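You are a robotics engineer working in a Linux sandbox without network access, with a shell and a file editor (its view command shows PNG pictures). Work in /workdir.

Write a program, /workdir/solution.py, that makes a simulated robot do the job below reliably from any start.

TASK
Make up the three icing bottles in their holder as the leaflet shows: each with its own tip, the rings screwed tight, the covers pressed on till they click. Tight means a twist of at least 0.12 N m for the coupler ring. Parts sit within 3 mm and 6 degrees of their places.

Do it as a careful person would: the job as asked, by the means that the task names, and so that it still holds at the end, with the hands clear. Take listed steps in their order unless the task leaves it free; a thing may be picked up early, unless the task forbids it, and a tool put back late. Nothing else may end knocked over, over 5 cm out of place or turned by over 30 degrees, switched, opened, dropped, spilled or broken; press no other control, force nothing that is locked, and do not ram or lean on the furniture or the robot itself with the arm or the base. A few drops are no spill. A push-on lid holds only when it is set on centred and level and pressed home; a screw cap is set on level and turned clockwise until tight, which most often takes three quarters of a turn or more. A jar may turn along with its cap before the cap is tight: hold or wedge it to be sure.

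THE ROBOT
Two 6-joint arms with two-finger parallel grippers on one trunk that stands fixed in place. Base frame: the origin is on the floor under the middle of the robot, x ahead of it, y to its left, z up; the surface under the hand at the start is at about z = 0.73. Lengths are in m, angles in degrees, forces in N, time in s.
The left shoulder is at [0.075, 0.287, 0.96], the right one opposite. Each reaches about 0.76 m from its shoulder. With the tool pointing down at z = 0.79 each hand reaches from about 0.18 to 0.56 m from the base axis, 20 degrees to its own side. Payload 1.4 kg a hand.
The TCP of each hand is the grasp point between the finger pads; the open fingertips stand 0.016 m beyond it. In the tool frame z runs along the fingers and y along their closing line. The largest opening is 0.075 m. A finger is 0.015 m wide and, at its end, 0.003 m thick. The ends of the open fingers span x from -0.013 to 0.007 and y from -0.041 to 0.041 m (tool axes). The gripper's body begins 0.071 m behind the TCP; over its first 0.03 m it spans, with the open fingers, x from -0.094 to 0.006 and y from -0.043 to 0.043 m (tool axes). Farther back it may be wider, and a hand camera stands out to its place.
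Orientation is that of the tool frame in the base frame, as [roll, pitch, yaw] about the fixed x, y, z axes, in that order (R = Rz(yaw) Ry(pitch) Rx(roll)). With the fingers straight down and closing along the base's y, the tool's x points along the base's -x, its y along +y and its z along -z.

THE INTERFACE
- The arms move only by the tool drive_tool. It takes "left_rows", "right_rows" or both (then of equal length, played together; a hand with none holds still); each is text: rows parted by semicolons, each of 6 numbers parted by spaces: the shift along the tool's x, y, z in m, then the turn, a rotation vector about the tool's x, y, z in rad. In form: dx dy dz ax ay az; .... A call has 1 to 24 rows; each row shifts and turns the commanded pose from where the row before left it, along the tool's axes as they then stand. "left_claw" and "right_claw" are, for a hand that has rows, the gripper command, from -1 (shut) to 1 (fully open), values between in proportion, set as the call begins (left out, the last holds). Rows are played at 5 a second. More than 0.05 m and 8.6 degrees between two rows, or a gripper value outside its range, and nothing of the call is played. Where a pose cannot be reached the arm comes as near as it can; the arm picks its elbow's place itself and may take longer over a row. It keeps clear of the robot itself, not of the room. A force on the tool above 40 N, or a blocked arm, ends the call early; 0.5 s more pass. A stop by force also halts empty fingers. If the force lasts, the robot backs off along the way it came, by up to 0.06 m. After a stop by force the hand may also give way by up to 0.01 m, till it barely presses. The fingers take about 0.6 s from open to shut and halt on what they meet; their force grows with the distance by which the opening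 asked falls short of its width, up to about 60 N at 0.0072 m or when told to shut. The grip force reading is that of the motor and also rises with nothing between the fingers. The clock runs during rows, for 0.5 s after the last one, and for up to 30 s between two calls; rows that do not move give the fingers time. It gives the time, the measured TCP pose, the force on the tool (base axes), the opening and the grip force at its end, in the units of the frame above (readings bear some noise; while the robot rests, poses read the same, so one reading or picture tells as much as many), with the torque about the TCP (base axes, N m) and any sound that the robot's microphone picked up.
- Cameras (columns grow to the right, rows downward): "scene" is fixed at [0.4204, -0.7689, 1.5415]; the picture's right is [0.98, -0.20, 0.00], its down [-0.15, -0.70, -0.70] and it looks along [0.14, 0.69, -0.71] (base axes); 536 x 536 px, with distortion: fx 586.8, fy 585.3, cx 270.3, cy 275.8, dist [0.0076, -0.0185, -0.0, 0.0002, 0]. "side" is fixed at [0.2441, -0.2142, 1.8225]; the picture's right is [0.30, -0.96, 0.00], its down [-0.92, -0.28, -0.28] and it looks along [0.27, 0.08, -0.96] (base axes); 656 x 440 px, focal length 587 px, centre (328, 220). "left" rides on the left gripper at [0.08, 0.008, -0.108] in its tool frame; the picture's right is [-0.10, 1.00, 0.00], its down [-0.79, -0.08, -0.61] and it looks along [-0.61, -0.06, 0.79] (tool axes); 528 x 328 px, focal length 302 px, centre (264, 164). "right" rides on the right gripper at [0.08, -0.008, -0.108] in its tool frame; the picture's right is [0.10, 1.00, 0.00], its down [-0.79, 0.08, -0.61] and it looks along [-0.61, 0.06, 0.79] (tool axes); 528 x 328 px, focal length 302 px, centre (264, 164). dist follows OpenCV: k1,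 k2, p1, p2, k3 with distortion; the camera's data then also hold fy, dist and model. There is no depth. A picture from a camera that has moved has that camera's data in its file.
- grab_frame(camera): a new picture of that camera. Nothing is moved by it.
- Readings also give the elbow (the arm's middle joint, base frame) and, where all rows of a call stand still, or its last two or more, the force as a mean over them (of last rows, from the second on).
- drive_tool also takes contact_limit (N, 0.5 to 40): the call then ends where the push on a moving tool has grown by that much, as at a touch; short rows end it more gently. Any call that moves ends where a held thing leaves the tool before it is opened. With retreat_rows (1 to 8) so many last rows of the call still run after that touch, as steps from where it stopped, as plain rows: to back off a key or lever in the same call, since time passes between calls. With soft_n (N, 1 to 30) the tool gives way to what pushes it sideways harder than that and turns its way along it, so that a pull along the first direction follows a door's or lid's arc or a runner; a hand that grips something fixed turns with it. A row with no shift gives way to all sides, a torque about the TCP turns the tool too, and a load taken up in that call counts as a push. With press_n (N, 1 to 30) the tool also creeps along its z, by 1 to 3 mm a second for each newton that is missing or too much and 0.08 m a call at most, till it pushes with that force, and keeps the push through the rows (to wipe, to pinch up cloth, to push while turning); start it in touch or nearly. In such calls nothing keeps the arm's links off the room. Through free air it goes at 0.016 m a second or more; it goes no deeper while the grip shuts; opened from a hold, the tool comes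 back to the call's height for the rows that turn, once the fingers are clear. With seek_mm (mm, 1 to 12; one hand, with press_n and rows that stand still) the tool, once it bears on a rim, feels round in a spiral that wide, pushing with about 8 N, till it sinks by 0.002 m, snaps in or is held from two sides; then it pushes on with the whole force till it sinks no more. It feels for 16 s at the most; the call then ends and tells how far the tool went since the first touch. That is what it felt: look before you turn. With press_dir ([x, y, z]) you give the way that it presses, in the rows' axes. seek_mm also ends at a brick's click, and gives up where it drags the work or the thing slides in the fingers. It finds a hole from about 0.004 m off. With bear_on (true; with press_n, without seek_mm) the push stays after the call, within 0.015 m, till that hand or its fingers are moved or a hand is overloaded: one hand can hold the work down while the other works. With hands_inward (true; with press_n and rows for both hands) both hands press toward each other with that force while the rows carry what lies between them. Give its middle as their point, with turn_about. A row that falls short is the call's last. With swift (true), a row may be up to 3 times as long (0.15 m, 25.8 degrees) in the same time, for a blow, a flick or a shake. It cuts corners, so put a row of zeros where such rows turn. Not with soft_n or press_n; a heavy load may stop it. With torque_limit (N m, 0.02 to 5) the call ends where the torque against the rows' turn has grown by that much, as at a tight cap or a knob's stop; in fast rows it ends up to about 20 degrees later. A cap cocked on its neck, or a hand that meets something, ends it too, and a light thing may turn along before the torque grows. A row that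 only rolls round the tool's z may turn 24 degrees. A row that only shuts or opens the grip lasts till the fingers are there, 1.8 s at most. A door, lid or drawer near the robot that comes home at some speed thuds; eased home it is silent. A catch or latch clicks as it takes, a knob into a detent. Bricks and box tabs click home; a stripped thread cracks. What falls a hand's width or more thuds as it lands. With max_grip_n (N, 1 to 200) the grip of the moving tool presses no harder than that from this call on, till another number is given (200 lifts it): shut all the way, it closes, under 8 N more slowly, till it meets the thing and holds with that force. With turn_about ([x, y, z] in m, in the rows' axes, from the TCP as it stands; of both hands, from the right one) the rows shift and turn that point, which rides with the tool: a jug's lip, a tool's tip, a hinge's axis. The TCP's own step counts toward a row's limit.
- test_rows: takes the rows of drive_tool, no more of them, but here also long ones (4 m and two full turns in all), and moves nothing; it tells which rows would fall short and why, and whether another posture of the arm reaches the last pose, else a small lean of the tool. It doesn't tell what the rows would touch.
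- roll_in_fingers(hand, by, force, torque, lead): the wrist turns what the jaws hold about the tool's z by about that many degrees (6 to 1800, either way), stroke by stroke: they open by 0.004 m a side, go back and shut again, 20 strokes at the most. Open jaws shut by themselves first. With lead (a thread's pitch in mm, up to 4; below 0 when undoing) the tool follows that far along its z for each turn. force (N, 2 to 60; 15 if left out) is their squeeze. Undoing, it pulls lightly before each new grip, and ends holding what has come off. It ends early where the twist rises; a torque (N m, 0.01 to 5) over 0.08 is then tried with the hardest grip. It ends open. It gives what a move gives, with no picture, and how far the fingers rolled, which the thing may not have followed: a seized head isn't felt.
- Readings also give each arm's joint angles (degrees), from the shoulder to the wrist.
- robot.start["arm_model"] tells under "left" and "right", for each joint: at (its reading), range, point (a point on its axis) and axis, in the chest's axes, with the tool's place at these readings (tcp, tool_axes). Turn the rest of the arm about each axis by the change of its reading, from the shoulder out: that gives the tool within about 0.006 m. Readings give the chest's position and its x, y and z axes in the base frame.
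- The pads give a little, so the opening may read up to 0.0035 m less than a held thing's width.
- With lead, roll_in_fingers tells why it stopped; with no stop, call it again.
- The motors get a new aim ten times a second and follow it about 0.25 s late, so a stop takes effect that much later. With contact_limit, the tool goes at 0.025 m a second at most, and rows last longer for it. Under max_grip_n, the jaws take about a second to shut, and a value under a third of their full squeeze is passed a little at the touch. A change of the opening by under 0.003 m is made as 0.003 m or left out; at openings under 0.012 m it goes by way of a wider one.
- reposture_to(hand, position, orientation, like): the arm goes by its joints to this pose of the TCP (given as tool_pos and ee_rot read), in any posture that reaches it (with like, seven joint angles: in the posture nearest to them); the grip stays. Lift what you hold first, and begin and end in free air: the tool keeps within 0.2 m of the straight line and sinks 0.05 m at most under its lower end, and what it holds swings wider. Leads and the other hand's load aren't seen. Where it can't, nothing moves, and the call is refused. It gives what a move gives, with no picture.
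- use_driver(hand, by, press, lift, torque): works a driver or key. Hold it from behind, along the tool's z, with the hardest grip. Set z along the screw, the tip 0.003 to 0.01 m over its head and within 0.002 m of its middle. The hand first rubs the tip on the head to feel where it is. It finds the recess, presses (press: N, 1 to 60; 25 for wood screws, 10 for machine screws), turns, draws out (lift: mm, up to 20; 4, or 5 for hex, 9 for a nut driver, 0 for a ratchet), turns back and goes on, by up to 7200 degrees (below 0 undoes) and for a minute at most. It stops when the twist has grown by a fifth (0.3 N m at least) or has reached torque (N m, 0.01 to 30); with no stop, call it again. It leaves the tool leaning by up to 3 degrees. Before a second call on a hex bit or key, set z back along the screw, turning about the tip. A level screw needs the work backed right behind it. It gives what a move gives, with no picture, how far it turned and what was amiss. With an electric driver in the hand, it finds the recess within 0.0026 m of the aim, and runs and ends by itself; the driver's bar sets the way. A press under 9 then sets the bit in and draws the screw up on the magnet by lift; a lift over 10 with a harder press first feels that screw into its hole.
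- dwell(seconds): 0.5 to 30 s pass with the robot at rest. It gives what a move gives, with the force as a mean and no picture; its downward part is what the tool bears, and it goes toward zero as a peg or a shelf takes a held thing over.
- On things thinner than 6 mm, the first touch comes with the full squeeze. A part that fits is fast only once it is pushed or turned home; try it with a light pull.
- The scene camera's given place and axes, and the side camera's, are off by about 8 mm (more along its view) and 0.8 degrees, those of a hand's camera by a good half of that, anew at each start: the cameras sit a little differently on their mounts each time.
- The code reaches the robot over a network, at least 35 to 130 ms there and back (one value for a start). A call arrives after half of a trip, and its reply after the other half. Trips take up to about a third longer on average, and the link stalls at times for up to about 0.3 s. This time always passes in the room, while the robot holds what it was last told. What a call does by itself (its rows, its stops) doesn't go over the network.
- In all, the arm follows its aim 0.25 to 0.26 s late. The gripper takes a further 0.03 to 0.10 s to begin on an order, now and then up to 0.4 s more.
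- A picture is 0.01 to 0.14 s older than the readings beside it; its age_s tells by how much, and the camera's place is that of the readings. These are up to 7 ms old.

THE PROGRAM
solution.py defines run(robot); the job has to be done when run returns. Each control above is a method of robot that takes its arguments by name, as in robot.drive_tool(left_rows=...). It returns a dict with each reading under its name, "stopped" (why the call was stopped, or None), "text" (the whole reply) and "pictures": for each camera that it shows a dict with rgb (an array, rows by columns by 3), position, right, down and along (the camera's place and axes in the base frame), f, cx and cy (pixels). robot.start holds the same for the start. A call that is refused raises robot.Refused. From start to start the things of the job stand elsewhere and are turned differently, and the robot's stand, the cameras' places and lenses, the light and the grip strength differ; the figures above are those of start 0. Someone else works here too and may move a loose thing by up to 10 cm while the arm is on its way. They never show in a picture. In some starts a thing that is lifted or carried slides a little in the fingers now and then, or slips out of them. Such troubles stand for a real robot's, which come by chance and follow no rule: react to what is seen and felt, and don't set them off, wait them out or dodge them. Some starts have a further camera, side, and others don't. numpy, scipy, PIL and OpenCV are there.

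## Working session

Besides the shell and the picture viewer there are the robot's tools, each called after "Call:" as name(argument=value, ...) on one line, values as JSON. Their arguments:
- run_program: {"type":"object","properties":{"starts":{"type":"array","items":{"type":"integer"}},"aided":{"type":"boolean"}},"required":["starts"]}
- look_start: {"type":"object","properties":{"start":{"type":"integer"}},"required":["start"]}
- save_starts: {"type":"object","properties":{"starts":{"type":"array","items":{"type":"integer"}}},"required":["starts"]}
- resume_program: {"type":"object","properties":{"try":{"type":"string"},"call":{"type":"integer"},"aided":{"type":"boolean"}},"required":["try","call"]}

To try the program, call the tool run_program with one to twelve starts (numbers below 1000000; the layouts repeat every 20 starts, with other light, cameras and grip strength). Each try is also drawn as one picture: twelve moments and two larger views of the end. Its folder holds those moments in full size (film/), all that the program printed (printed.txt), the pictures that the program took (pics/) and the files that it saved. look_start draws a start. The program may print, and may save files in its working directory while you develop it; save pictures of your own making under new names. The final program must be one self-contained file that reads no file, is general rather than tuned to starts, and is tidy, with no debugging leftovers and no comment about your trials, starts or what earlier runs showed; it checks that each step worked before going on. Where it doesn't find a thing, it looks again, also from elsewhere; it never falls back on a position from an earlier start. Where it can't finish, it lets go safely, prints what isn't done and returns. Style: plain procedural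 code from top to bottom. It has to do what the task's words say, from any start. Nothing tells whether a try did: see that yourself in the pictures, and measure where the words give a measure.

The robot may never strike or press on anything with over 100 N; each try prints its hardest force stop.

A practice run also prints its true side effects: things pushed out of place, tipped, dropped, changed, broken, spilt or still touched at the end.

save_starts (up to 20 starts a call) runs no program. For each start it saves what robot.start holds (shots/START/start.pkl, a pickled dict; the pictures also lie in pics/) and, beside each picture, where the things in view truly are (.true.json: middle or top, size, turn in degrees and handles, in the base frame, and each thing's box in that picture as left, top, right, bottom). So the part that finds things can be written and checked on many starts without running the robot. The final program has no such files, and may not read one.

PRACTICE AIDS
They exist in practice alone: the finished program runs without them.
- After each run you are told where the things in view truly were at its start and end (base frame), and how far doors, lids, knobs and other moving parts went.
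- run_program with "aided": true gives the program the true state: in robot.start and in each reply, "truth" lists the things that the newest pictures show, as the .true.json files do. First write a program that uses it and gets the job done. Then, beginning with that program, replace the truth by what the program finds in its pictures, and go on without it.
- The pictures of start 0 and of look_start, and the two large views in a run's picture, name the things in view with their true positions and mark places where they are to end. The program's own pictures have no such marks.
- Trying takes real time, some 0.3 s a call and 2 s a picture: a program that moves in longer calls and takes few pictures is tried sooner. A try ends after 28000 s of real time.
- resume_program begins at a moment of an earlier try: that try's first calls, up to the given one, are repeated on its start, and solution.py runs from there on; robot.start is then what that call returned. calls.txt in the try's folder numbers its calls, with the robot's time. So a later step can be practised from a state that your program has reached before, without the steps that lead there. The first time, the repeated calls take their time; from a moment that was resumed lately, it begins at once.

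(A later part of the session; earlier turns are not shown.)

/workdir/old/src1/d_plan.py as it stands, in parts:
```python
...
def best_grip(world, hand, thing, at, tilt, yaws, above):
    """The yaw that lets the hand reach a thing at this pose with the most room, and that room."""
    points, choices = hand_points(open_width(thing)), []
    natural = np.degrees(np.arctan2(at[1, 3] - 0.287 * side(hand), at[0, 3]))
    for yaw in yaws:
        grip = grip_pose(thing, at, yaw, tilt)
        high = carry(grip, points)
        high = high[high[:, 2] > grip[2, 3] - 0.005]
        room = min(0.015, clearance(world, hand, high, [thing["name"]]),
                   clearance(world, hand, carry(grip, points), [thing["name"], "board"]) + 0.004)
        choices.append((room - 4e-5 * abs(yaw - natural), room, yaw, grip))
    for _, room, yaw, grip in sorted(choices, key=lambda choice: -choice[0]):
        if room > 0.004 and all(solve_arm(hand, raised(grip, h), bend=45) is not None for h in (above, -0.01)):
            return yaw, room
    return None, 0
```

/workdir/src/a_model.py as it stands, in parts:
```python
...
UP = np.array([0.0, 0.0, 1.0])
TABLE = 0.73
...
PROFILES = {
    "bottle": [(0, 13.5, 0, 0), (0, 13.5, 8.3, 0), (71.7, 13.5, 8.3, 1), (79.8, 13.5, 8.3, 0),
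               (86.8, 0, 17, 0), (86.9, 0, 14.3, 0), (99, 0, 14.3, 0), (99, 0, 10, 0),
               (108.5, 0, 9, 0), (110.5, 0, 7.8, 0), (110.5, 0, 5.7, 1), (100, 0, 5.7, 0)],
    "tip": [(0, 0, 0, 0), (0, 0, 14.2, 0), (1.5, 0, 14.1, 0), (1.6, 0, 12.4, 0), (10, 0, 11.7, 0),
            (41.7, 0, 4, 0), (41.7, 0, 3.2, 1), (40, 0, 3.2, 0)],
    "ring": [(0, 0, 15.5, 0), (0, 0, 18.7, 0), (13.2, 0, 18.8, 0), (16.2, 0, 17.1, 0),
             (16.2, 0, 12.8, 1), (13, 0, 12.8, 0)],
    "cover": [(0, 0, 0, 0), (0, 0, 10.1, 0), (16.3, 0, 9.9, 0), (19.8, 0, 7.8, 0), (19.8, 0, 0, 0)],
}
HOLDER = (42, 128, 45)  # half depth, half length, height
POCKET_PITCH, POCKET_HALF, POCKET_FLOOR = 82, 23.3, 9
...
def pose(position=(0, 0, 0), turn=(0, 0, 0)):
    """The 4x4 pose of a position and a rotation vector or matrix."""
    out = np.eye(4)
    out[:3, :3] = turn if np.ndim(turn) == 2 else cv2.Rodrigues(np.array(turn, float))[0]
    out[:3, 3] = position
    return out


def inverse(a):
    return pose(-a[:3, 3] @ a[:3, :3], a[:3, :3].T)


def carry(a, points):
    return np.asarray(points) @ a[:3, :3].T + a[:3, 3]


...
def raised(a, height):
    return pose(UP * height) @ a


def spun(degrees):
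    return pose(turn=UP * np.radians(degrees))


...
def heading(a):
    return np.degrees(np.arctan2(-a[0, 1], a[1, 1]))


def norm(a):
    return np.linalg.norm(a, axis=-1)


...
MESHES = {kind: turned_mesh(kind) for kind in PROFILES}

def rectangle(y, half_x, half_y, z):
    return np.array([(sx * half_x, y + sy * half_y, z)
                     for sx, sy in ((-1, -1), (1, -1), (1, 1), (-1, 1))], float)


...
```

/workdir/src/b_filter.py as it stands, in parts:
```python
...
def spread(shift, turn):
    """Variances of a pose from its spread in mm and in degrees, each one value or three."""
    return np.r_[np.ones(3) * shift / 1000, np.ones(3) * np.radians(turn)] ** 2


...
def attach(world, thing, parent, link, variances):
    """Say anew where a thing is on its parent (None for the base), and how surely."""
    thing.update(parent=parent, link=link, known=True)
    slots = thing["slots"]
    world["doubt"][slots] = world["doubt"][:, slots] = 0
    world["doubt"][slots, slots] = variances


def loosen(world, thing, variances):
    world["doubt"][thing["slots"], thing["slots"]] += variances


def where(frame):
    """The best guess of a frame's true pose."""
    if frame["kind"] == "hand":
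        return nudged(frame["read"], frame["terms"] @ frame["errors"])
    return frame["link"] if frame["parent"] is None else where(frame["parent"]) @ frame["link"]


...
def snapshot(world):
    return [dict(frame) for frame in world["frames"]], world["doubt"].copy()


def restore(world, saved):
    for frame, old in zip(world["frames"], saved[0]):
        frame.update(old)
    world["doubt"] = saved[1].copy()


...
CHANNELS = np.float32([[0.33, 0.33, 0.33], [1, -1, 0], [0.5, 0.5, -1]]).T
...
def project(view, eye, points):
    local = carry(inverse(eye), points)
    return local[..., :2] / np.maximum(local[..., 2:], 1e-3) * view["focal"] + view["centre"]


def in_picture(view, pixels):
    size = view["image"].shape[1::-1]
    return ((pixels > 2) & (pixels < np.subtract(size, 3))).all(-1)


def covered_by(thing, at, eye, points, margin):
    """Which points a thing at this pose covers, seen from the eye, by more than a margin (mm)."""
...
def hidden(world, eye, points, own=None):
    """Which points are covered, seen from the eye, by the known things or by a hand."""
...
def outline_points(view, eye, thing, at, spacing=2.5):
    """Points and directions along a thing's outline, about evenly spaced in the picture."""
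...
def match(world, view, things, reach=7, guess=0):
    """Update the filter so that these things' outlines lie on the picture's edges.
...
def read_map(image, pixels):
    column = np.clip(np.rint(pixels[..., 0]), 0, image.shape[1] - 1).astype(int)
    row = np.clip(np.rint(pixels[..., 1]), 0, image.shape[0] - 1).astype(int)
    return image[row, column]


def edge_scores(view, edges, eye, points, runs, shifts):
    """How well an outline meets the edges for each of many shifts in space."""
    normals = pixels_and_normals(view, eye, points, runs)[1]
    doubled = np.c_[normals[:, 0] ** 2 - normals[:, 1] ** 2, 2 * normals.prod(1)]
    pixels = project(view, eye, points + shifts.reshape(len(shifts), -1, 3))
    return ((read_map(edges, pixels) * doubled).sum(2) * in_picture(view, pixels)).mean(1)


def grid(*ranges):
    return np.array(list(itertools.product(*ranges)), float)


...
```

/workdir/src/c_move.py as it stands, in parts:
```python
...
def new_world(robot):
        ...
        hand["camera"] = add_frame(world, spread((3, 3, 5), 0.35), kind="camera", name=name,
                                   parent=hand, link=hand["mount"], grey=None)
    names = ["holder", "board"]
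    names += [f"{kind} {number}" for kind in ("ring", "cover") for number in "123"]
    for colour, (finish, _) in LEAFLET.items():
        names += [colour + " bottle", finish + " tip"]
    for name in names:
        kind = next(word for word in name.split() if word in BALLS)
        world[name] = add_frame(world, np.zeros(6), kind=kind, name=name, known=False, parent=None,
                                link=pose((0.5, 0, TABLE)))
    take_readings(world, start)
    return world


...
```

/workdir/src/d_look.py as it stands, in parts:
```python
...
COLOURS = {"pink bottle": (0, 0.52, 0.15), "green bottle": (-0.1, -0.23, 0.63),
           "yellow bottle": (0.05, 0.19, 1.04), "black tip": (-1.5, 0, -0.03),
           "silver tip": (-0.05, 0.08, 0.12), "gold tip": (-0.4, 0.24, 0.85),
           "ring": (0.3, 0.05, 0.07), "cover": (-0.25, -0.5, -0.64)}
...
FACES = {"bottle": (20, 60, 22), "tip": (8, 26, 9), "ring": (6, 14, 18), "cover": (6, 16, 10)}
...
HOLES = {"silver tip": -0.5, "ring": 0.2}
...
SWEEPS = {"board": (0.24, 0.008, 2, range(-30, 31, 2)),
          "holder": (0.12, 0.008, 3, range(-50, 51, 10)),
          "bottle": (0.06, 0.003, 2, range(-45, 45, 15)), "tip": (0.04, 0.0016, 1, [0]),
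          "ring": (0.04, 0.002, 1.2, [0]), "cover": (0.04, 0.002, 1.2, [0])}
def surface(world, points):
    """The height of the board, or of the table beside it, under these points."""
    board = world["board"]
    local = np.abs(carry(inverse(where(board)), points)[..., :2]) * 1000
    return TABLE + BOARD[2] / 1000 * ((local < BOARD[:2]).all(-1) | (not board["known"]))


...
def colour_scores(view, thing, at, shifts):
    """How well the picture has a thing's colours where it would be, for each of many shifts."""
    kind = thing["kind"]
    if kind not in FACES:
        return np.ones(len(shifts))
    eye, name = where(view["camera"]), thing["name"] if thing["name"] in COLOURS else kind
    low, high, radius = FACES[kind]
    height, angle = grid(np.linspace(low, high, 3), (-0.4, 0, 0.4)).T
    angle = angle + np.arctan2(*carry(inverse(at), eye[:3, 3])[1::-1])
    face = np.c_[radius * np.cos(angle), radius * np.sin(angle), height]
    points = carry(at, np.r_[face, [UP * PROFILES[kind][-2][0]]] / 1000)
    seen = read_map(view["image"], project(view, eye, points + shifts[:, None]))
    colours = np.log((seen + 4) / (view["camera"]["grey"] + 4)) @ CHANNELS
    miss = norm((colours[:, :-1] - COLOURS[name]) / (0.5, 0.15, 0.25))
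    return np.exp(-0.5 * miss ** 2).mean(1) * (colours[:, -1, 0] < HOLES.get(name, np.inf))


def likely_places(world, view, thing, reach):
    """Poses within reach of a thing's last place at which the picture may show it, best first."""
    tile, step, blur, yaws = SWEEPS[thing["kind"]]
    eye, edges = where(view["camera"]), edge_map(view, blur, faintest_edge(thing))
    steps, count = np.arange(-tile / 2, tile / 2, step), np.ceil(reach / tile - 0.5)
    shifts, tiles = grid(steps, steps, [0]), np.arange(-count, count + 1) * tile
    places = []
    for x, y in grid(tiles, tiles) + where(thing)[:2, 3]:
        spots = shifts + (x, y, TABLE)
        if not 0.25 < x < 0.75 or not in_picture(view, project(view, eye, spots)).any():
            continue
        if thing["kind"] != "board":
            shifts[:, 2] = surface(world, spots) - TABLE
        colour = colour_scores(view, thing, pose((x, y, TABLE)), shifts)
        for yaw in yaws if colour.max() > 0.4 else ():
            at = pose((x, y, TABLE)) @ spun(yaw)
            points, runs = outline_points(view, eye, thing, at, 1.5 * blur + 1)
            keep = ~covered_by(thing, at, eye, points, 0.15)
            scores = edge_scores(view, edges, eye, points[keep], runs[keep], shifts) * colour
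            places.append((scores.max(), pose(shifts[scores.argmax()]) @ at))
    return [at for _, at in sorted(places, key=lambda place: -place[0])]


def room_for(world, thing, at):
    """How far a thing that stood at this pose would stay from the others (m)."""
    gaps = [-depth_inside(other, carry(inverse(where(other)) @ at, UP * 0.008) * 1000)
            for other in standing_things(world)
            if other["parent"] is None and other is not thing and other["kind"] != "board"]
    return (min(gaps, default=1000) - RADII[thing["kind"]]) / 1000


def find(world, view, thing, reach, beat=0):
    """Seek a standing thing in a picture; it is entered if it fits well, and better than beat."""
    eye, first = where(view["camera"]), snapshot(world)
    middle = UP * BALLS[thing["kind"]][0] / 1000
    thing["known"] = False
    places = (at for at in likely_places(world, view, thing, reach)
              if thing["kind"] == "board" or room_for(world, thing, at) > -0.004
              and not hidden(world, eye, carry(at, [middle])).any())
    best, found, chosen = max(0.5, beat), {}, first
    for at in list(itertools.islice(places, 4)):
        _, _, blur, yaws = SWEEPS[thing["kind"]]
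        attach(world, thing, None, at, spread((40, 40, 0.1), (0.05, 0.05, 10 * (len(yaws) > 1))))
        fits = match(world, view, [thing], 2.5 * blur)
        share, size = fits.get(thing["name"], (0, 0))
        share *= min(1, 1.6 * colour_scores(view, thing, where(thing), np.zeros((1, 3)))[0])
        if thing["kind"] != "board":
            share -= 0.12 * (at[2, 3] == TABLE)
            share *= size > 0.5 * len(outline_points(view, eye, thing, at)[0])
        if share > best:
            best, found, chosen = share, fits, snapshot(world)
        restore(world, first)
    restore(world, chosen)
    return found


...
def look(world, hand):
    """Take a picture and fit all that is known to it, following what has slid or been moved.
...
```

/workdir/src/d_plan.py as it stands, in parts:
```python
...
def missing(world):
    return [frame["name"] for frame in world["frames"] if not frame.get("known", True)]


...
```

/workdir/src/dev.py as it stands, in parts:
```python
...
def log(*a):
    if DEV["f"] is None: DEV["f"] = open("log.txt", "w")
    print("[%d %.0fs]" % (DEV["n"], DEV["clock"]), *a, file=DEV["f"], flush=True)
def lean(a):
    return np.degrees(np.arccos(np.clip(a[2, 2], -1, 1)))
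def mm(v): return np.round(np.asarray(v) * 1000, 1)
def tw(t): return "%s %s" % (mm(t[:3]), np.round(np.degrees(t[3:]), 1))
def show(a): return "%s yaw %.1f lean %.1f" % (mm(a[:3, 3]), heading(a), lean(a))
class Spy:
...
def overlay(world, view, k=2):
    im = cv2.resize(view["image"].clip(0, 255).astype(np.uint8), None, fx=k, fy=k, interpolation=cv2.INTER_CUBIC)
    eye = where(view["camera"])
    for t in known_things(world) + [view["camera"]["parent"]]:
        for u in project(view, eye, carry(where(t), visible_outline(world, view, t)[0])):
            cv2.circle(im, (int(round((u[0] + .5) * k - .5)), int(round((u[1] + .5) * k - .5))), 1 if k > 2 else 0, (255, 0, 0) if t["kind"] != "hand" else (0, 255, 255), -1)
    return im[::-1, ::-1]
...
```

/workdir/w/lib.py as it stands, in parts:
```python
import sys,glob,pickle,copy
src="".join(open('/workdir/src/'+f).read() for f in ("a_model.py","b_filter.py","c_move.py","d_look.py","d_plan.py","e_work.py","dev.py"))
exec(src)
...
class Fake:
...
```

```bash
cd /workdir && rm -rf old/src_036 && cp -r src old/src_036 && python3 - <<'E'
import re
def sub(f,a,b):
    s=open('src/'+f).read(); assert s.count(a)==1,(f,a,s.count(a)); open('src/'+f,'w').write(s.replace(a,b))
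sub('a_model.py','''    "tip": [(0, 0, 0, 0), (0, 0, 14.2, 0), (1.5, 0, 14.1, 0), (1.6, 0, 12.4, 0), (10, 0, 11.7, 0),
            (41.7, 0, 4, 0), (41.7, 0, 3.2, 1), (40, 0, 3.2, 0)],
    "ring": [(0, 0, 15.5, 0), (0, 0, 18.7, 0), (13.2, 0, 18.8, 0), (16.2, 0, 17.1, 0),
             (16.2, 0, 12.8, 1), (13, 0, 12.8, 0)],
    "cover": [(0, 0, 0, 0), (0, 0, 10.1, 0), (16.3, 0, 9.9, 0), (19.8, 0, 7.8, 0), (19.8, 0, 0, 0)],
}
''','''    "tip": [(0, 0, 0, 0), (0, 0, 11, 1), (0, 0, 14.2, 0), (1.5, 0, 14.1, 0), (1.6, 0, 12.4, 0),
            (10, 0, 11.7, 0), (41.7, 0, 4, 0), (41.7, 0, 3.2, 1), (40, 0, 3.2, 0)],
    "ring": [(0, 0, 12.8, 0), (0, 0, 15.5, 1), (0, 0, 18.7, 0), (13.2, 0, 18.8, 0),
             (16.2, 0, 17.1, 0), (16.2, 0, 12.8, 1), (13, 0, 12.8, 0)],
    "cover": [(0, 0, 0, 0), (0, 0, 8, 1), (0, 0, 10.1, 0), (16.3, 0, 9.9, 0), (19.8, 0, 7.8, 0),
              (19.8, 0, 0, 0)],
}
# How far each kind's axis may lean from upright when it has fallen and come to rest (degrees).
RESTS = {"bottle": (0, 90), "tip": (0, 104), "ring": (0, 90, 180), "cover": (0, 90, 180)}
''')
sub('a_model.py','''def norm(a):''','''def lean(a):
    return np.degrees(np.arccos(np.clip(a[2, 2], -1, 1)))


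def norm(a):''')
sub('a_model.py','''def rectangle(y,''','''def lowest(thing, at):
    """The height of the lowest point of a thing at this pose."""
    return carry(at, MESHES[thing["kind"]] / 1000)[..., 2].min() if thing["kind"] in MESHES else 0


def rectangle(y,''')
sub('b_filter.py','''    slots = thing["slots"]
    world["doubt"][slots] = world["doubt"][:, slots] = 0
    world["doubt"][slots, slots] = variances


def loosen(world, thing, variances):
    world["doubt"][thing["slots"], thing["slots"]] += variances
''','''    world["doubt"][thing["slots"]] = world["doubt"][:, thing["slots"]] = 0
    loosen(world, thing, variances)


def loosen(world, thing, variances):
    """Add to the doubt about a thing's pose, along the base axes."""
    axes = np.kron(np.eye(2), where(thing)[:3, :3])
    world["doubt"][np.ix_(thing["slots"], thing["slots"])] += axes.T * variances @ axes
''')
sub('c_move.py','''known=False, parent=None,
                                link=pose((0.5, 0, TABLE)))''','''known=False, parent=None,
                                link=pose((0.5, 0, TABLE)), rests=[0])''')
sub('d_look.py','''    miss = norm((colours[:, :-1] - COLOURS[name]) / (0.5, 0.15, 0.25))
    return np.exp(-0.5 * miss ** 2).mean(1) * (colours[:, -1, 0] < HOLES.get(name, np.inf))


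def likely_places(world, view, thing, reach):
    """Poses within reach of a thing's last place at which the picture may show it, best first."""
    tile, step, blur, yaws = SWEEPS[thing["kind"]]
''','''    miss = norm((colours[:, :-1] - COLOURS[name]) / (0.5, 0.15, 0.25))
    hollow = (colours[:, -1, 0] < HOLES.get(name, np.inf)) | (lean(at) > 45)
    return np.exp(-0.5 * miss ** 2).mean(1) * hollow


def likely_places(world, view, thing, reach, rest):
    """Poses within reach of a thing's last place at which the picture may show it, best first."""
    tile, step, blur, yaws = SWEEPS[thing["kind"]]
    yaws = range(0, 360, 15) if rest % 180 else yaws
    tipped = pose(turn=(0, np.radians(rest), 0))
    tipped = raised(tipped, -lowest(thing, tipped))
''')
sub('d_look.py','''        colour = colour_scores(view, thing, pose((x, y, TABLE)), shifts)
        for yaw in yaws if colour.max() > 0.4 else ():
            at = pose((x, y, TABLE)) @ spun(yaw)
            points, runs = outline_points(view, eye, thing, at, 1.5 * blur + 1)
            keep = ~covered_by(thing, at, eye, points, 0.15)
            scores = edge_scores(view, edges, eye, points[keep], runs[keep], shifts) * colour
            places.append((scores.max(), pose(shifts[scores.argmax()]) @ at))
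''','''        for yaw in yaws:
            at = pose((x, y, TABLE)) @ spun(yaw) @ tipped
            colour = colour_scores(view, thing, at, shifts)
            if colour.max() > 0.4:
                points, runs = outline_points(view, eye, thing, at, 1.5 * blur + 1)
                keep = ~covered_by(thing, at, eye, points, 0.15)
                scores = edge_scores(view, edges, eye, points[keep], runs[keep], shifts) * colour
                places.append((scores.max(), pose(shifts[scores.argmax()]) @ at))
''')
sub('d_look.py','''    places = (at for at in likely_places(world, view, thing, reach)
              if thing["kind"] == "board" or room_for(world, thing, at) > -0.004
              and not hidden(world, eye, carry(at, [middle])).any())
    best, found, chosen = max(0.5, beat), {}, first
    for at in list(itertools.islice(places, 4)):
        _, _, blur, yaws = SWEEPS[thing["kind"]]
        attach(world, thing, None, at, spread((40, 40, 0.1), (0.05, 0.05, 10 * (len(yaws) > 1))))
''','''    places = []
    for rest in thing["rests"]:
        places += itertools.islice((
            at for at in likely_places(world, view, thing, reach, rest)
            if thing["kind"] == "board" or room_for(world, thing, at) > -0.004
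            and not hidden(world, eye, carry(at, [middle])).any()), 4)
    best, found, chosen = max(0.5, beat), {}, first
    for at in places:
        _, _, blur, yaws = SWEEPS[thing["kind"]]
        turn = 10 if len(yaws) > 1 or 45 < lean(at) < 135 else 0
        attach(world, thing, None, at, spread((40, 40, 0.1), (0.05, 0.05, turn)))
''')
sub('d_look.py','''            share -= 0.12 * (at[2, 3] == TABLE)
''','''            share -= 0.12 * (surface(world, at[:3, 3]) == TABLE)
''')
E
sed -i '/^def lean(a):$/,+1d' src/dev.py
cat >> w/lib.py <<'E'
_load=load
def load(run,n):
    w,hand,view,r=_load(run,n)
    for f in w['frames']: f.setdefault('rests',[0])
    return w,hand,view,r
E
cat > w/t31.py <<'E'
exec(open('/workdir/w/lib.py').read())
cases=[('025_start200','gold tip',294),('025_start205','black tip',182),('025_start212','black tip',188),('027_start321','gold tip',270),('036_start212','silver tip',244),('025_start203','cover',965),('025_start206','cover',862),('036_start321','ring 2',318),('025_start200','silver tip',233),('025_start206','ring 2',656),('025_start203','yellow bottle',44),('036_start409','gold tip',267)]
for run,name,first in cases:
    d=sorted(glob.glob('/workdir/runs/%s*'%run))[0]
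    ns=sorted(int(f[-8:-4]) for f in glob.glob(d+'/st/*.pkl')); ns=[n for n in ns if n>=first][:int(sys.argv[1])]
    for n in ns:
        w,hand,view,r=load(run,n)
        if name=='cover': name=[k for k in missing(w) if 'cover' in k][0]
        thing=w[name]; thing['known']=False
        w['robot']=Fake(); w['robot'].reply=r; look(w,hand)
        T=[t for t in r['truth'] if (name.split()[0] in t['name'] and name.split()[1][:3] in t['name']+' 1 2 3')]
        T=min(T,key=lambda t:norm(np.array(t['centre'])-where(thing)[:3,3])-t.get('tilt',0)) if T else None
        inside=T and in_picture(view,project(view,where(hand['camera']),np.array([T['centre']]))[0])
        out=[]; t0=time.time()
        for rest in RESTS[thing['kind']]:
            s=snapshot(w); thing['rests']=[rest]; f=find(w,view,thing,0.2)
            if f:
                c=carry(where(thing),UP*{"bottle":.0555,"tip":.021,"ring":.008,"cover":.01}[thing['kind']])
                out.append('%d: %.2f col %.2f d%s yaw %.0f'%(rest,f[name][0],colour_scores(view,thing,where(thing),np.zeros((1,3)))[0],mm(c-T['centre'])[:2].round() if T else mm(c),heading(where(thing))))
            restore(w,s)
        print(run,n,hand['name'][0],name,'in' if inside else 'out',T and (T['tilt'],T['yaw']),' | '.join(out),'%.0fs'%(time.time()-t0),flush=True)
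E
time python3 w/t31.py 5
```

```text
025_start200 294 r gold tip out (103, -69.0)  2s
025_start200 296 r gold tip out (103, -69.0)  3s
025_start200 298 r gold tip in (103, -69.0) 104: 0.73 col 0.71 d[ 6. -0.] yaw -163 4s
025_start200 300 r gold tip in (103, -69.0) 104: 0.77 col 0.61 d[ 6. -0.] yaw -163 4s
025_start200 303 l gold tip in (103, -69.0)  3s
025_start205 182 r black tip out (103, -50.0)  1s
025_start205 184 r black tip in (103, -50.0)  3s
025_start205 186 r black tip out (103, -50.0)  1s
025_start205 188 r black tip in (103, -50.0)  2s
025_start205 190 r black tip in (103, -50.0) 104: 0.60 col 0.55 d[-3.  3.] yaw 175 3s
025_start212 188 r black tip out (103, 173.0)  1s
025_start212 190 r black tip in (103, 173.0)  2s
025_start212 193 l black tip in (103, 173.0)  2s
025_start212 196 r black tip in (103, 173.0) 104: 0.84 col 0.72 d[-0. -2.] yaw 85 3s
025_start212 198 r black tip in (103, 173.0) 104: 0.87 col 0.65 d[ 0. -2.] yaw 88 3s
027_start321 270 r gold tip in (103, 36.0) 104: 0.69 col 0.71 d[-3. -7.] yaw 87 3s
027_start321 272 r gold tip in (103, 36.0)  2s
027_start321 274 r gold tip in (103, 36.0)  4s
027_start321 276 r gold tip in (103, 36.0) 104: 0.74 col 0.69 d[-4. -7.] yaw 90 4s
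027_start321 278 r gold tip in (103, 36.0)  4s
036_start212 244 r silver tip out (103, -27.0)  5s
036_start212 246 r silver tip in (103, -27.0) 104: 0.78 col 0.93 d[ 0. -2.] yaw 26 10s
036_start212 248 r silver tip in (103, -27.0) 104: 0.82 col 0.91 d[ 0. -2.] yaw 26 10s
036_start212 250 r silver tip in (103, -27.0)  9s
036_start212 253 l silver tip in (103, -27.0) 104: 0.54 col 0.74 d[ 156. -167.] yaw 47 9s
025_start203 965 r cover 1 out (180, 41.0)  1s
025_start203 967 r cover 1 out (180, 41.0)  0s
025_start203 969 r cover 1 in (180, 41.0) 90: 0.65 col 0.64 d[-5.  3.] yaw -1 2s
025_start203 971 r cover 1 in (180, 41.0) 0: 0.83 col 0.62 d[-4.  1.] yaw 0 | 90: 0.67 col 0.62 d[-3.  0.] yaw 49 | 180: 0.89 col 0.51 d[-6.  3.] yaw 0 2s
025_start203 975 r cover 1 in (180, 41.0) 0: 0.74 col 0.77 d[-4.  2.] yaw 0 | 90: 0.70 col 0.76 d[-2.  0.] yaw 61 | 180: 0.85 col 0.75 d[-7.  3.] yaw -0 2s
025_start206 862 r cover 3 in (180, -2.0) 0: 0.80 col 0.71 d[-5. -5.] yaw -0 | 90: 0.71 col 0.52 d[-5. -6.] yaw -75 | 180: 0.82 col 0.69 d[-7. -6.] yaw -0 2s
025_start206 866 r cover 3 in (180, -2.0) 90: 0.66 col 0.56 d[-2. -6.] yaw 84 | 180: 0.82 col 0.70 d[-8. -6.] yaw 0 2s
025_start206 868 r cover 3 in (180, -2.0) 0: 0.76 col 0.77 d[-6. -6.] yaw -0 | 90: 0.70 col 0.54 d[-2. -6.] yaw 87 | 180: 0.75 col 0.87 d[-8. -6.] yaw 0 6s
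025_start206 874 r cover 3 in (179, -2.0) 90: 0.51 col 0.79 d[ 7. -8.] yaw 96 2s
025_start206 876 r cover 3 in (180, 18.0)  2s
036_start321 318 r ring 2 out (0, -173.0)  4s
036_start321 320 r ring 2 in (0, -173.0) 0: 0.89 col 0.95 d[-4. -6.] yaw 0 | 90: 0.54 col 0.83 d[-13. -11.] yaw 29 | 180: 0.61 col 0.96 d[-6. -7.] yaw 0 6s
036_start321 324 r ring 2 in (0, -173.0) 0: 0.89 col 0.92 d[-3. -6.] yaw 0 | 180: 0.52 col 0.97 d[-6. -7.] yaw -0 7s
036_start321 326 r ring 2 in (0, -173.0) 0: 0.88 col 0.91 d[-4. -6.] yaw 0 | 180: 0.55 col 0.96 d[-6. -7.] yaw 0 8s
036_start321 333 r ring 2 in (1, -171.0)  7s
025_start200 235 r silver tip in (0, -98.0) 0: 0.63 col 0.93 d[5. 0.] yaw -0 9s
025_start200 239 l silver tip in (0, -98.0) 0: 0.68 col 0.87 d[ 7. -0.] yaw 0 10s
025_start200 241 l silver tip in (0, -98.0) 0: 0.78 col 0.87 d[ 7. -0.] yaw 0 14s
025_start200 246 l silver tip in (0, -98.0) 0: 0.60 col 0.85 d[ 39. -46.] yaw 0 12s
025_start200 248 l silver tip in (2, -78.0)  8s
025_start206 658 r ring 2 in (0, 180.0)  6s
025_start206 660 r ring 2 out (0, 180.0)  5s
025_start206 662 r ring 2 in (0, 180.0) 0: 0.92 col 0.95 d[-7. -5.] yaw 0 | 90: 0.51 col 0.70 d[-18.  -9.] yaw 31 | 180: 0.58 col 0.98 d[-9. -5.] yaw 0 7s
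025_start206 667 l ring 2 in (0, 180.0) 0: 0.79 col 0.75 d[-7. -5.] yaw -0 10s
025_start206 669 l ring 2 in (0, 180.0) 0: 0.79 col 0.72 d[-7. -5.] yaw -0 | 180: 0.65 col 0.59 d[-9. -4.] yaw -0 11s
025_start203 45 l yellow bottle out (0, -76.0)  0s
025_start203 47 l yellow bottle in (0, -76.0) 0: 0.87 col 0.93 d[-9.  2.] yaw 14 1s
025_start203 51 l yellow bottle in (0, -76.0)  1s
025_start203 53 l yellow bottle in (0, -76.0) 0: 0.82 col 0.72 d[-8.  2.] yaw 14 2s
025_start203 59 l yellow bottle in (0, -76.0)  3s
036_start409 269 r gold tip in (0, -90.0) 0: 0.77 col 0.78 d[-3. -3.] yaw 0 3s
real	4m30.182s
user	4m40.749s
sys	0m0.879s
```

```bash
cd /workdir && cat > w/t32.py <<'E'
exec(open('/workdir/w/lib.py').read())
ims=[]
for a in sys.argv[1:]:
    run,n,name,rest=a.split(','); n=int(n)
    w,hand,view,r=load(run,n); thing=w[name]; thing['known']=False
    w['robot']=Fake(); w['robot'].reply=r; look(w,hand)
    thing['rests']=[int(rest)]; f=find(w,view,thing,0.2)
    T=[t for t in r['truth'] if t.get('tilt',0)>25] or [t for t in r['truth'] if name.split()[0] in t['name']]
    c=carry(where(thing),UP*0.012) if f else np.array(T[0]['centre'])
    eye=where(hand['camera']); u=project(view,eye,c[None])[0]; k=int(np.clip(norm(c-eye[:3,3])*25,3,7)); h=150//k
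    full=overlay(w,view,k)[::-1,::-1]; raw=cv2.resize(view['image'].clip(0,255).astype(np.uint8),None,fx=k,fy=k,interpolation=cv2.INTER_CUBIC)
    x,y=(u*k).astype(int)
    im=np.vstack([np.pad(i,((130,130),(130,130),(0,0)))[y:y+260,x:x+260][::-1,::-1] for i in (raw,full)]).copy()
    cv2.putText(im,'%d %s'%(n,f and '%.2f/%d'%f[name]),(2,14),0,.5,(255,255,0),1); ims.append(im)
while len(ims)%5: ims.append(ims[0]*0)
cv2.imwrite('w/m.png',np.vstack([np.hstack(ims[i:i+5]) for i in range(0,len(ims),5)])[:,:,::-1])
E
python3 w/t32.py "025_start203,971,cover 1,180" "025_start203,975,cover 1,180" "025_start206,862,cover 3,180" "025_start206,868,cover 3,180" "036_start212,248,silver tip,104" "025_start205,190,black tip,104" "025_start205,184,black tip,104" "025_start200,303,gold tip,104" "027_start321,272,gold tip,104" "025_start212,198,black tip,104"
```

```text
(no output)
```

View /workdir/w/m.png

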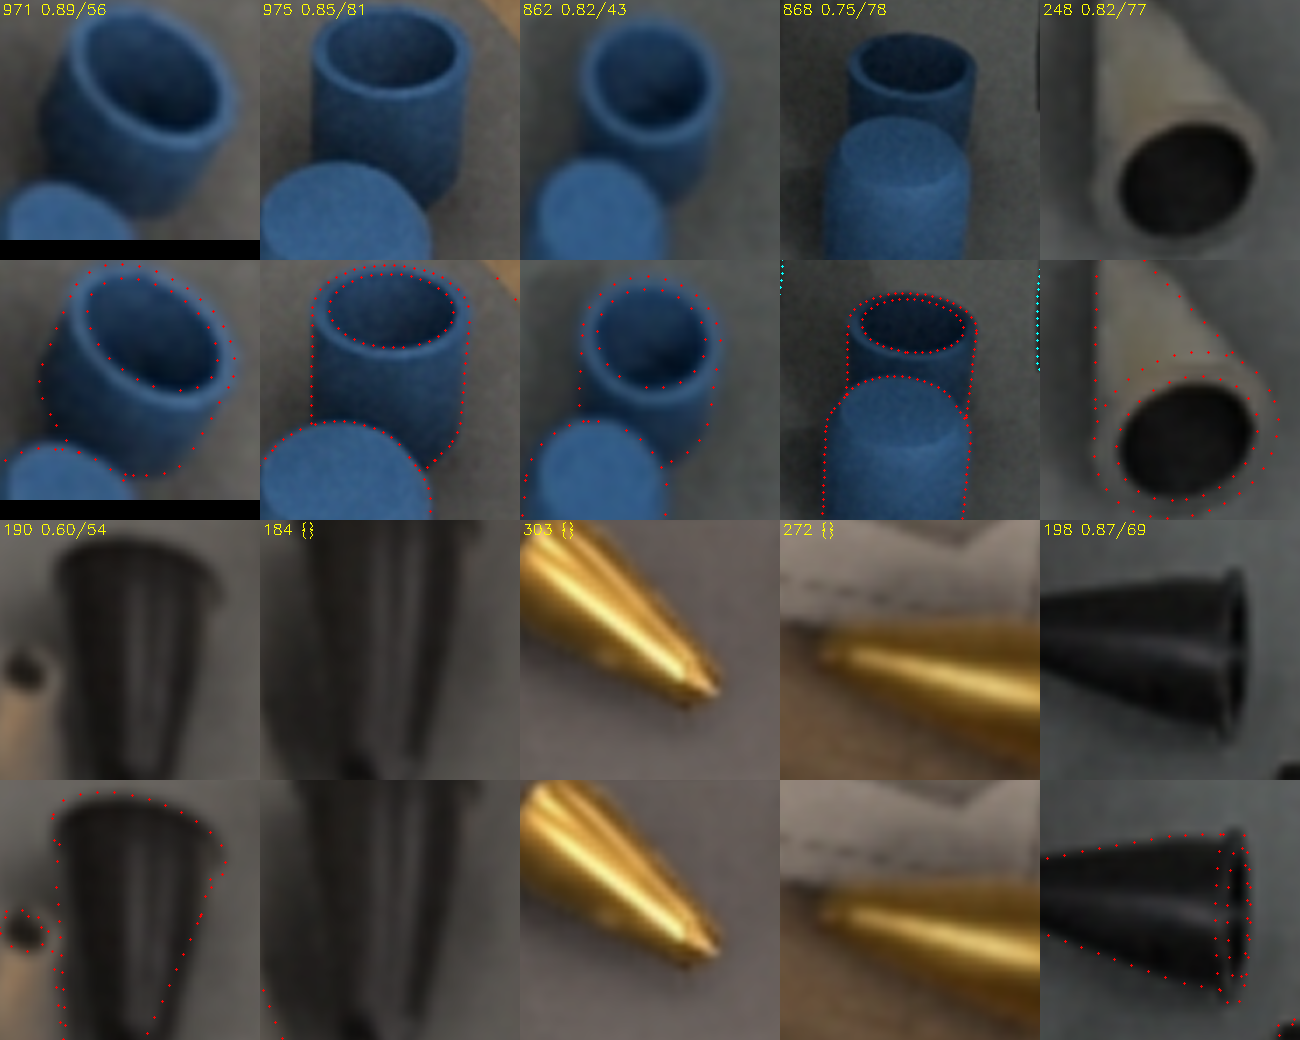

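```bash
cd /workdir && python3 - <<'E'
def sub(f,a,b):
    s=open('src/'+f).read(); assert s.count(a)==1,(f,a,s.count(a)); open('src/'+f,'w').write(s.replace(a,b))
sub('a_model.py','(0, 0, 8, 1), (0, 0, 10.1, 0), (16.3, 0, 9.9, 0), (19.8, 0, 7.8, 0),\n              (19.8, 0, 0, 0)],','(0, 0, 8.3, 1), (0, 0, 10.1, 1), (16.3, 0, 9.9, 0),\n              (19.8, 0, 7.8, 0), (19.8, 0, 0, 0)],')
sub('a_model.py','(0, 0, 11, 1)','(0, 0, 10.8, 1)')
E
cat > w/t33.py <<'E'
exec(open('/workdir/w/lib.py').read())
# colours of a lying tip at the pose found in a good view, in every later view
for run,name,good in [('025_start200','gold tip',300),('025_start205','black tip',192),('025_start212','black tip',198),('027_start321','gold tip',276),('036_start212','silver tip',248)]:
    w,hand,view,r=load(run,good); thing=w[name]; thing['known']=False; w['robot']=Fake(); w['robot'].reply=r; look(w,hand)
    thing['rests']=[104]; print(run,find(w,view,thing,0.2)); rel=inverse(where(w['holder']))@where(thing)
    d=sorted(glob.glob('/workdir/runs/%s*'%run))[0]
    ns=sorted(int(f[-8:-4]) for f in glob.glob(d+'/st/*.pkl')); ns=[n for n in ns if n>=good-8][:14]
    for n in ns:
        w,hand,view,r=load(run,n); thing=w[name]; thing['known']=False; w['robot']=Fake(); w['robot'].reply=r; look(w,hand)
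        attach(w,thing,None,where(w['holder'])@rel,spread((2,2,.1),(.05,.05,5)))
        f=match(w,view,[thing])
        if not f or f[name][1]<30: continue
        at=where(thing); eye=where(hand['camera'])
        low, high, radius = FACES['tip']
        height, angle = grid(np.linspace(low, high, 3), (-0.4, 0, 0.4)).T
        angle = angle + np.arctan2(*carry(inverse(at), eye[:3, 3])[1::-1])
        pts=carry(at,np.c_[radius * np.cos(angle), radius * np.sin(angle), height]/1000)
        col=np.log((read_map(view['image'],project(view,eye,pts))+4)/(view['camera']['grey']+4))@CHANNELS
        print('  ',n,hand['name'][0],'%.2f/%d'%f[name],'yaw %.0f'%heading(at),'col %.2f'%colour_scores(view,thing,at,np.zeros((1,3)))[0],np.round(np.median(col,0)-COLOURS[name],2).tolist(),np.round(col.std(0),2).tolist())
E
python3 w/t33.py
```

```text
025_start200 {'gold tip': (np.float64(0.7701252430779743), 50)}
   298 r 0.74/48 yaw -163 col 0.71 [0.23, 0.02, 0.11] [0.1599999964237213, 0.019999999552965164, 0.09000000357627869]
   300 r 0.77/50 yaw -163 col 0.61 [0.37, 0.02, 0.03] [0.14000000059604645, 0.019999999552965164, 0.07999999821186066]
   303 l 0.78/43 yaw -163 col 0.35 [0.72, -0.07, -0.06] [0.4000000059604645, 0.10000000149011612, 0.23000000417232513]
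   306 r 0.76/44 yaw -162 col 0.73 [0.17, 0.03, 0.12] [0.1899999976158142, 0.019999999552965164, 0.09000000357627869]
   308 r 0.80/39 yaw -162 col 0.84 [0.21, 0.02, 0.08] [0.09000000357627869, 0.009999999776482582, 0.029999999329447746]
   311 l 0.86/38 yaw -164 col 0.29 [0.7, -0.07, -0.06] [0.5, 0.09000000357627869, 0.25]
   315 l 0.80/50 yaw -163 col 0.45 [0.66, -0.02, 0.01] [0.4300000071525574, 0.07000000029802322, 0.1599999964237213]
   320 r 0.82/34 yaw -163 col 0.80 [0.2, 0.03, 0.12] [0.03999999910593033, 0.009999999776482582, 0.019999999552965164]
025_start205 {}
   184 r 0.12/58 yaw 0 col 0.01 [1.5, -0.01, 0.03] [0.3100000023841858, 0.10000000149011612, 0.27000001072883606]
   188 r 0.08/57 yaw 0 col 0.03 [1.36, 0.0, 0.04] [0.10999999940395355, 0.009999999776482582, 0.0]
   190 r 0.32/51 yaw -0 col 0.01 [0.87, 0.24, 0.87] [0.2800000011920929, 0.12999999523162842, 0.41999998688697815]
   192 r 0.08/51 yaw 0 col 0.02 [1.39, 0.01, 0.04] [0.019999999552965164, 0.0, 0.0]
   195 l 0.05/52 yaw 0 col 0.02 [1.43, 0.0, 0.04] [0.03999999910593033, 0.0, 0.0]
   197 l 0.19/43 yaw 0 col 0.01 [1.61, 0.03, 0.08] [0.27000001072883606, 0.009999999776482582, 0.029999999329447746]
   202 r 0.10/54 yaw 0 col 0.02 [1.4, 0.0, 0.03] [0.019999999552965164, 0.009999999776482582, 0.0]
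025_start212 {'black tip': (np.float64(0.8690489633115202), 69)}
   193 l 0.85/46 yaw 87 col 0.31 [0.91, 0.03, 0.0] [0.4300000071525574, 0.019999999552965164, 0.03999999910593033]
   196 r 0.84/77 yaw 86 col 0.71 [0.2, 0.04, 0.06] [0.27000001072883606, 0.03999999910593033, 0.03999999910593033]
   198 r 0.87/69 yaw 87 col 0.65 [0.28, 0.03, 0.0] [0.33000001311302185, 0.029999999329447746, 0.019999999552965164]
   200 r 0.79/82 yaw 87 col 0.70 [0.28, 0.06, 0.12] [0.09000000357627869, 0.029999999329447746, 0.05000000074505806]
   203 l 0.80/45 yaw 86 col 0.35 [0.93, 0.02, -0.0] [0.46000000834465027, 0.019999999552965164, 0.029999999329447746]
   206 r 0.75/70 yaw 86 col 0.83 [0.03, 0.02, 0.09] [0.07999999821186066, 0.05000000074505806, 0.05000000074505806]
   209 l 0.84/34 yaw 86 col 0.26 [1.07, 0.03, 0.01] [0.3799999952316284, 0.019999999552965164, 0.029999999329447746]
   214 r 0.81/59 yaw 86 col 0.55 [0.45, 0.0, 0.02] [0.4399999976158142, 0.019999999552965164, 0.03999999910593033]
   217 l 0.87/40 yaw 86 col 0.29 [0.91, 0.02, 0.02] [0.4300000071525574, 0.019999999552965164, 0.029999999329447746]
   220 r 0.77/67 yaw 86 col 0.75 [0.13, 0.03, 0.07] [0.17000000178813934, 0.05000000074505806, 0.07000000029802322]
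027_start321 {'gold tip': (np.float64(0.7264478033470423), 53)}
   270 r 0.71/71 yaw 88 col 0.71 [0.18, 0.04, 0.14] [0.11999999731779099, 0.029999999329447746, 0.09000000357627869]
   272 r 0.76/56 yaw 89 col 0.31 [0.5, 0.01, 0.11] [0.4000000059604645, 0.07000000029802322, 0.23999999463558197]
   274 r 0.63/36 yaw 91 col 0.30 [0.46, -0.02, -0.08] [0.41999998688697815, 0.07999999821186066, 0.27000001072883606]
   276 r 0.72/53 yaw 89 col 0.70 [0.17, 0.04, 0.12] [0.14000000059604645, 0.029999999329447746, 0.09000000357627869]
   278 r 0.68/42 yaw 90 col 0.16 [0.66, -0.04, -0.05] [0.4699999988079071, 0.09000000357627869, 0.33000001311302185]
   284 r 0.70/47 yaw 90 col 0.59 [0.2, 0.03, 0.07] [0.25, 0.03999999910593033, 0.1599999964237213]
   289 l 0.79/30 yaw 89 col 0.55 [0.54, -0.02, -0.04] [0.2199999988079071, 0.029999999329447746, 0.12999999523162842]
   296 r 0.72/42 yaw 89 col 0.49 [0.22, 0.04, 0.13] [0.28999999165534973, 0.05000000074505806, 0.15000000596046448]
036_start212 {'silver tip': (np.float64(0.8271830962958833), 74)}
   246 r 0.81/93 yaw 26 col 0.93 [0.15, -0.02, -0.0] [0.03999999910593033, 0.009999999776482582, 0.03999999910593033]
   248 r 0.83/74 yaw 26 col 0.91 [0.15, -0.02, -0.0] [0.05000000074505806, 0.019999999552965164, 0.05000000074505806]
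   250 r 0.66/54 yaw 26 col 0.88 [0.22, -0.03, -0.04] [0.05999999865889549, 0.009999999776482582, 0.019999999552965164]
   253 l 0.82/45 yaw 25 col 0.96 [0.11, -0.02, -0.0] [0.05999999865889549, 0.009999999776482582, 0.029999999329447746]
   256 r 0.86/79 yaw 25 col 0.93 [0.01, -0.01, -0.01] [0.10999999940395355, 0.029999999329447746, 0.05999999865889549]
   258 r 0.79/63 yaw 25 col 0.89 [0.18, -0.03, -0.02] [0.10000000149011612, 0.019999999552965164, 0.029999999329447746]
   261 l 0.75/65 yaw 26 col 0.94 [0.07, -0.02, -0.02] [0.10999999940395355, 0.009999999776482582, 0.019999999552965164]
   264 r 0.80/64 yaw 26 col 0.92 [0.17, -0.02, -0.02] [0.029999999329447746, 0.019999999552965164, 0.029999999329447746]
   267 l 0.86/32 yaw 24 col 0.94 [0.12, -0.03, -0.01] [0.07999999821186066, 0.019999999552965164, 0.019999999552965164]
   269 l 0.72/40 yaw 24 col 0.89 [0.18, -0.03, -0.05] [0.10999999940395355, 0.009999999776482582, 0.009999999776482582]
   272 r 0.88/75 yaw 25 col 0.93 [0.13, -0.03, -0.01] [0.09000000357627869, 0.019999999552965164, 0.029999999329447746]
   275 l 0.69/62 yaw 26 col 0.92 [0.13, -0.04, -0.03] [0.09000000357627869, 0.009999999776482582, 0.019999999552965164]
```

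```bash
cd /workdir && cat > w/t34.py <<'E'
exec(open('/workdir/w/lib.py').read())
def probe(run,n,names,up):
    w,hand,view,r=load(run,n); w['robot']=Fake(); w['robot'].reply=r
    if hand['camera']['grey'] is None: return
    look(w,hand); eye=where(hand['camera'])
    for name in names:
        thing=w[name]
        if thing['parent'] is not None or (up and not thing['known']): continue
        out=[]; s=snapshot(w)
        if up and not in_picture(view,project(view,eye,where(thing)[None,:3,3])).all(): continue
        for rest in (0,90,180):
            thing['rests']=[rest]; f=find(w,view,thing,0.02 if up else .1)
            if f:
                at=where(thing); top=carry(at,UP*(0 if rest==180 else PROFILES[thing['kind']][-2][0]/1000))
                b=(np.log((read_map(view['image'],project(view,eye,top[None]))+4)/(view['camera']['grey']+4))@CHANNELS)[0,0]
                out.append('%d: %.2f/%d b %.2f'%(rest,*f[name],b))
            restore(w,s)
        if out: print('UP ' if up else 'DOWN',run,n,hand['name'][0],name,' | '.join(out),flush=True)
def sts(run): return sorted(int(f[-8:-4]) for f in glob.glob(sorted(glob.glob('/workdir/runs/%s*'%run))[0]+'/st/*.pkl'))
for run in ['036_start40%d'%i for i in range(9)]:
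    ns=sts(run)
    for n in [k for k in ns if 22<k<36][:3]: probe(run,n,['cover 2'],True)
for run,name,ns in (('025_start203','cover 1',(969,971,975,977)),('025_start206','cover 3',(862,866,868))):
    for n in ns: probe(run,n,[name],False)
for run,name in (('025_start203','cover 1'),('025_start206','cover 3')):
    for n in [k for k in sts(run) if k>945][:120]:
        w,hand,view,r=load(run,n)
        if w[name]['parent'] is None and n>(1080 if '203' in run else 950): probe(run,n,[name],False)
E
time python3 w/t34.py | head -70
```

```text
UP  036_start400 23 r cover 2 0: 0.88/25 b 0.06 | 90: 0.87/25 b -0.26 | 180: 0.66/47 b 0.06
UP  036_start400 25 r cover 2 0: 0.90/29 b 0.10 | 90: 0.88/29 b -0.39 | 180: 0.62/56 b 0.09
UP  036_start401 23 r cover 2 0: 0.91/26 b 0.04 | 90: 0.90/27 b -0.29 | 180: 0.66/51 b 0.04
UP  036_start401 25 r cover 2 0: 0.92/31 b 0.09 | 90: 0.90/32 b -0.54 | 180: 0.62/62 b 0.10
UP  036_start402 23 r cover 2 0: 0.89/22 b 0.04 | 90: 0.86/21 b -0.30 | 180: 0.70/40 b 0.04
UP  036_start402 25 r cover 2 0: 0.89/25 b 0.09 | 90: 0.87/24 b -0.25 | 180: 0.69/47 b 0.10
UP  036_start403 23 r cover 2 0: 0.88/33 b 0.05 | 90: 0.83/34 b -0.20 | 180: 0.57/65 b 0.05
UP  036_start404 23 r cover 2 0: 0.92/26 b 0.07 | 90: 0.91/26 b -0.23 | 180: 0.68/50 b 0.08
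UP  036_start404 25 r cover 2 0: 0.92/31 b 0.10 | 90: 0.90/31 b -0.32 | 180: 0.63/61 b 0.09
UP  036_start405 23 r cover 2 0: 0.87/22 b 0.07 | 90: 0.85/21 b -0.17 | 180: 0.66/41 b 0.08
UP  036_start405 25 r cover 2 0: 0.88/25 b 0.10 | 90: 0.86/25 b -0.23 | 180: 0.65/48 b 0.10
UP  036_start406 23 r cover 2 0: 0.88/22 b -0.00 | 90: 0.84/21 b -0.25 | 180: 0.65/41 b 0.01
UP  036_start406 25 r cover 2 0: 0.89/25 b 0.11 | 90: 0.87/24 b -0.17 | 180: 0.64/47 b 0.09
UP  036_start407 23 r cover 2 0: 0.90/25 b 0.04 | 90: 0.89/25 b -0.37 | 180: 0.69/48 b 0.05
UP  036_start407 25 r cover 2 0: 0.90/29 b 0.08 | 90: 0.88/30 b -0.41 | 180: 0.62/57 b 0.08
UP  036_start408 23 r cover 2 0: 0.91/26 b 0.07 | 90: 0.90/26 b -0.23 | 180: 0.66/50 b 0.07
UP  036_start408 25 r cover 2 0: 0.92/30 b 0.11 | 90: 0.89/31 b -0.21 | 180: 0.62/60 b 0.12
DOWN 025_start203 969 r cover 1 90: 0.67/57 b -0.56 | 180: 0.81/58 b -0.71
DOWN 025_start203 971 r cover 1 0: 0.83/36 b -0.69 | 90: 0.83/34 b -0.94 | 180: 0.88/70 b -0.75
DOWN 025_start203 975 r cover 1 0: 0.74/48 b -0.51 | 90: 0.71/47 b -0.85 | 180: 0.85/101 b -0.60
DOWN 025_start203 977 r cover 1 0: 0.73/44 b -0.71 | 90: 0.81/89 b -0.88 | 180: 0.79/95 b -0.70
DOWN 025_start206 862 r cover 3 0: 0.80/25 b -0.53 | 90: 0.68/50 b -0.03 | 180: 0.84/55 b -0.74
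DOWN 025_start206 866 r cover 3 90: 0.67/85 b -0.10 | 180: 0.82/96 b -0.59
DOWN 025_start206 868 r cover 3 0: 0.78/41 b -0.80 | 180: 0.77/100 b -0.97
DOWN 025_start203 1096 l cover 1 0: 0.71/58 b -0.74 | 180: 0.79/113 b -0.95
DOWN 025_start203 1098 l cover 1 0: 0.65/68 b -0.81 | 180: 0.71/127 b -0.90
DOWN 025_start203 1204 l cover 1 0: 0.70/57 b -1.16
DOWN 025_start203 1206 l cover 1 0: 0.68/68 b -1.08
DOWN 025_start203 1307 l cover 1 0: 0.72/58 b -1.13 | 180: 0.82/111 b -1.25
DOWN 025_start203 1309 l cover 1 0: 0.69/66 b -1.10
DOWN 025_start203 1415 l cover 1 0: 0.69/58 b -1.23
DOWN 025_start203 1417 l cover 1 0: 0.71/68 b -1.07
DOWN 025_start206 969 r cover 3 0: 0.68/55 b -0.71 | 90: 0.62/93 b -0.34 | 180: 0.76/105 b -0.85
DOWN 025_start206 971 r cover 3 0: 0.69/63 b -0.73 | 90: 0.64/103 b -0.81 | 180: 0.70/118 b -0.67
DOWN 025_start206 1078 r cover 3 0: 0.70/55 b -0.68 | 90: 0.72/55 b -0.52 | 180: 0.76/106 b -0.65
DOWN 025_start206 1080 r cover 3 0: 0.70/64 b -0.76 | 90: 0.68/103 b -0.53 | 180: 0.68/119 b -0.83
DOWN 025_start206 1176 r cover 3 0: 0.69/55 b -0.65 | 90: 0.74/55 b -0.55 | 180: 0.74/106 b -0.82
DOWN 025_start206 1178 r cover 3 0: 0.68/64 b -0.79 | 90: 0.68/104 b -0.57 | 180: 0.66/120 b -0.82
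DOWN 025_start206 1283 r cover 3 0: 0.70/54 b -0.64 | 90: 0.73/55 b -0.50 | 180: 0.74/104 b -0.77
DOWN 025_start206 1289 r cover 3 0: 0.70/58 b -0.79 | 180: 0.79/112 b -0.95
DOWN 025_start206 1291 r cover 3 0: 0.63/64 b -2.07 | 90: 0.54/108 b -0.51 | 180: 0.66/120 b -1.96
real	0m53.407s
user	1m9.283s
sys	0m0.469s
```

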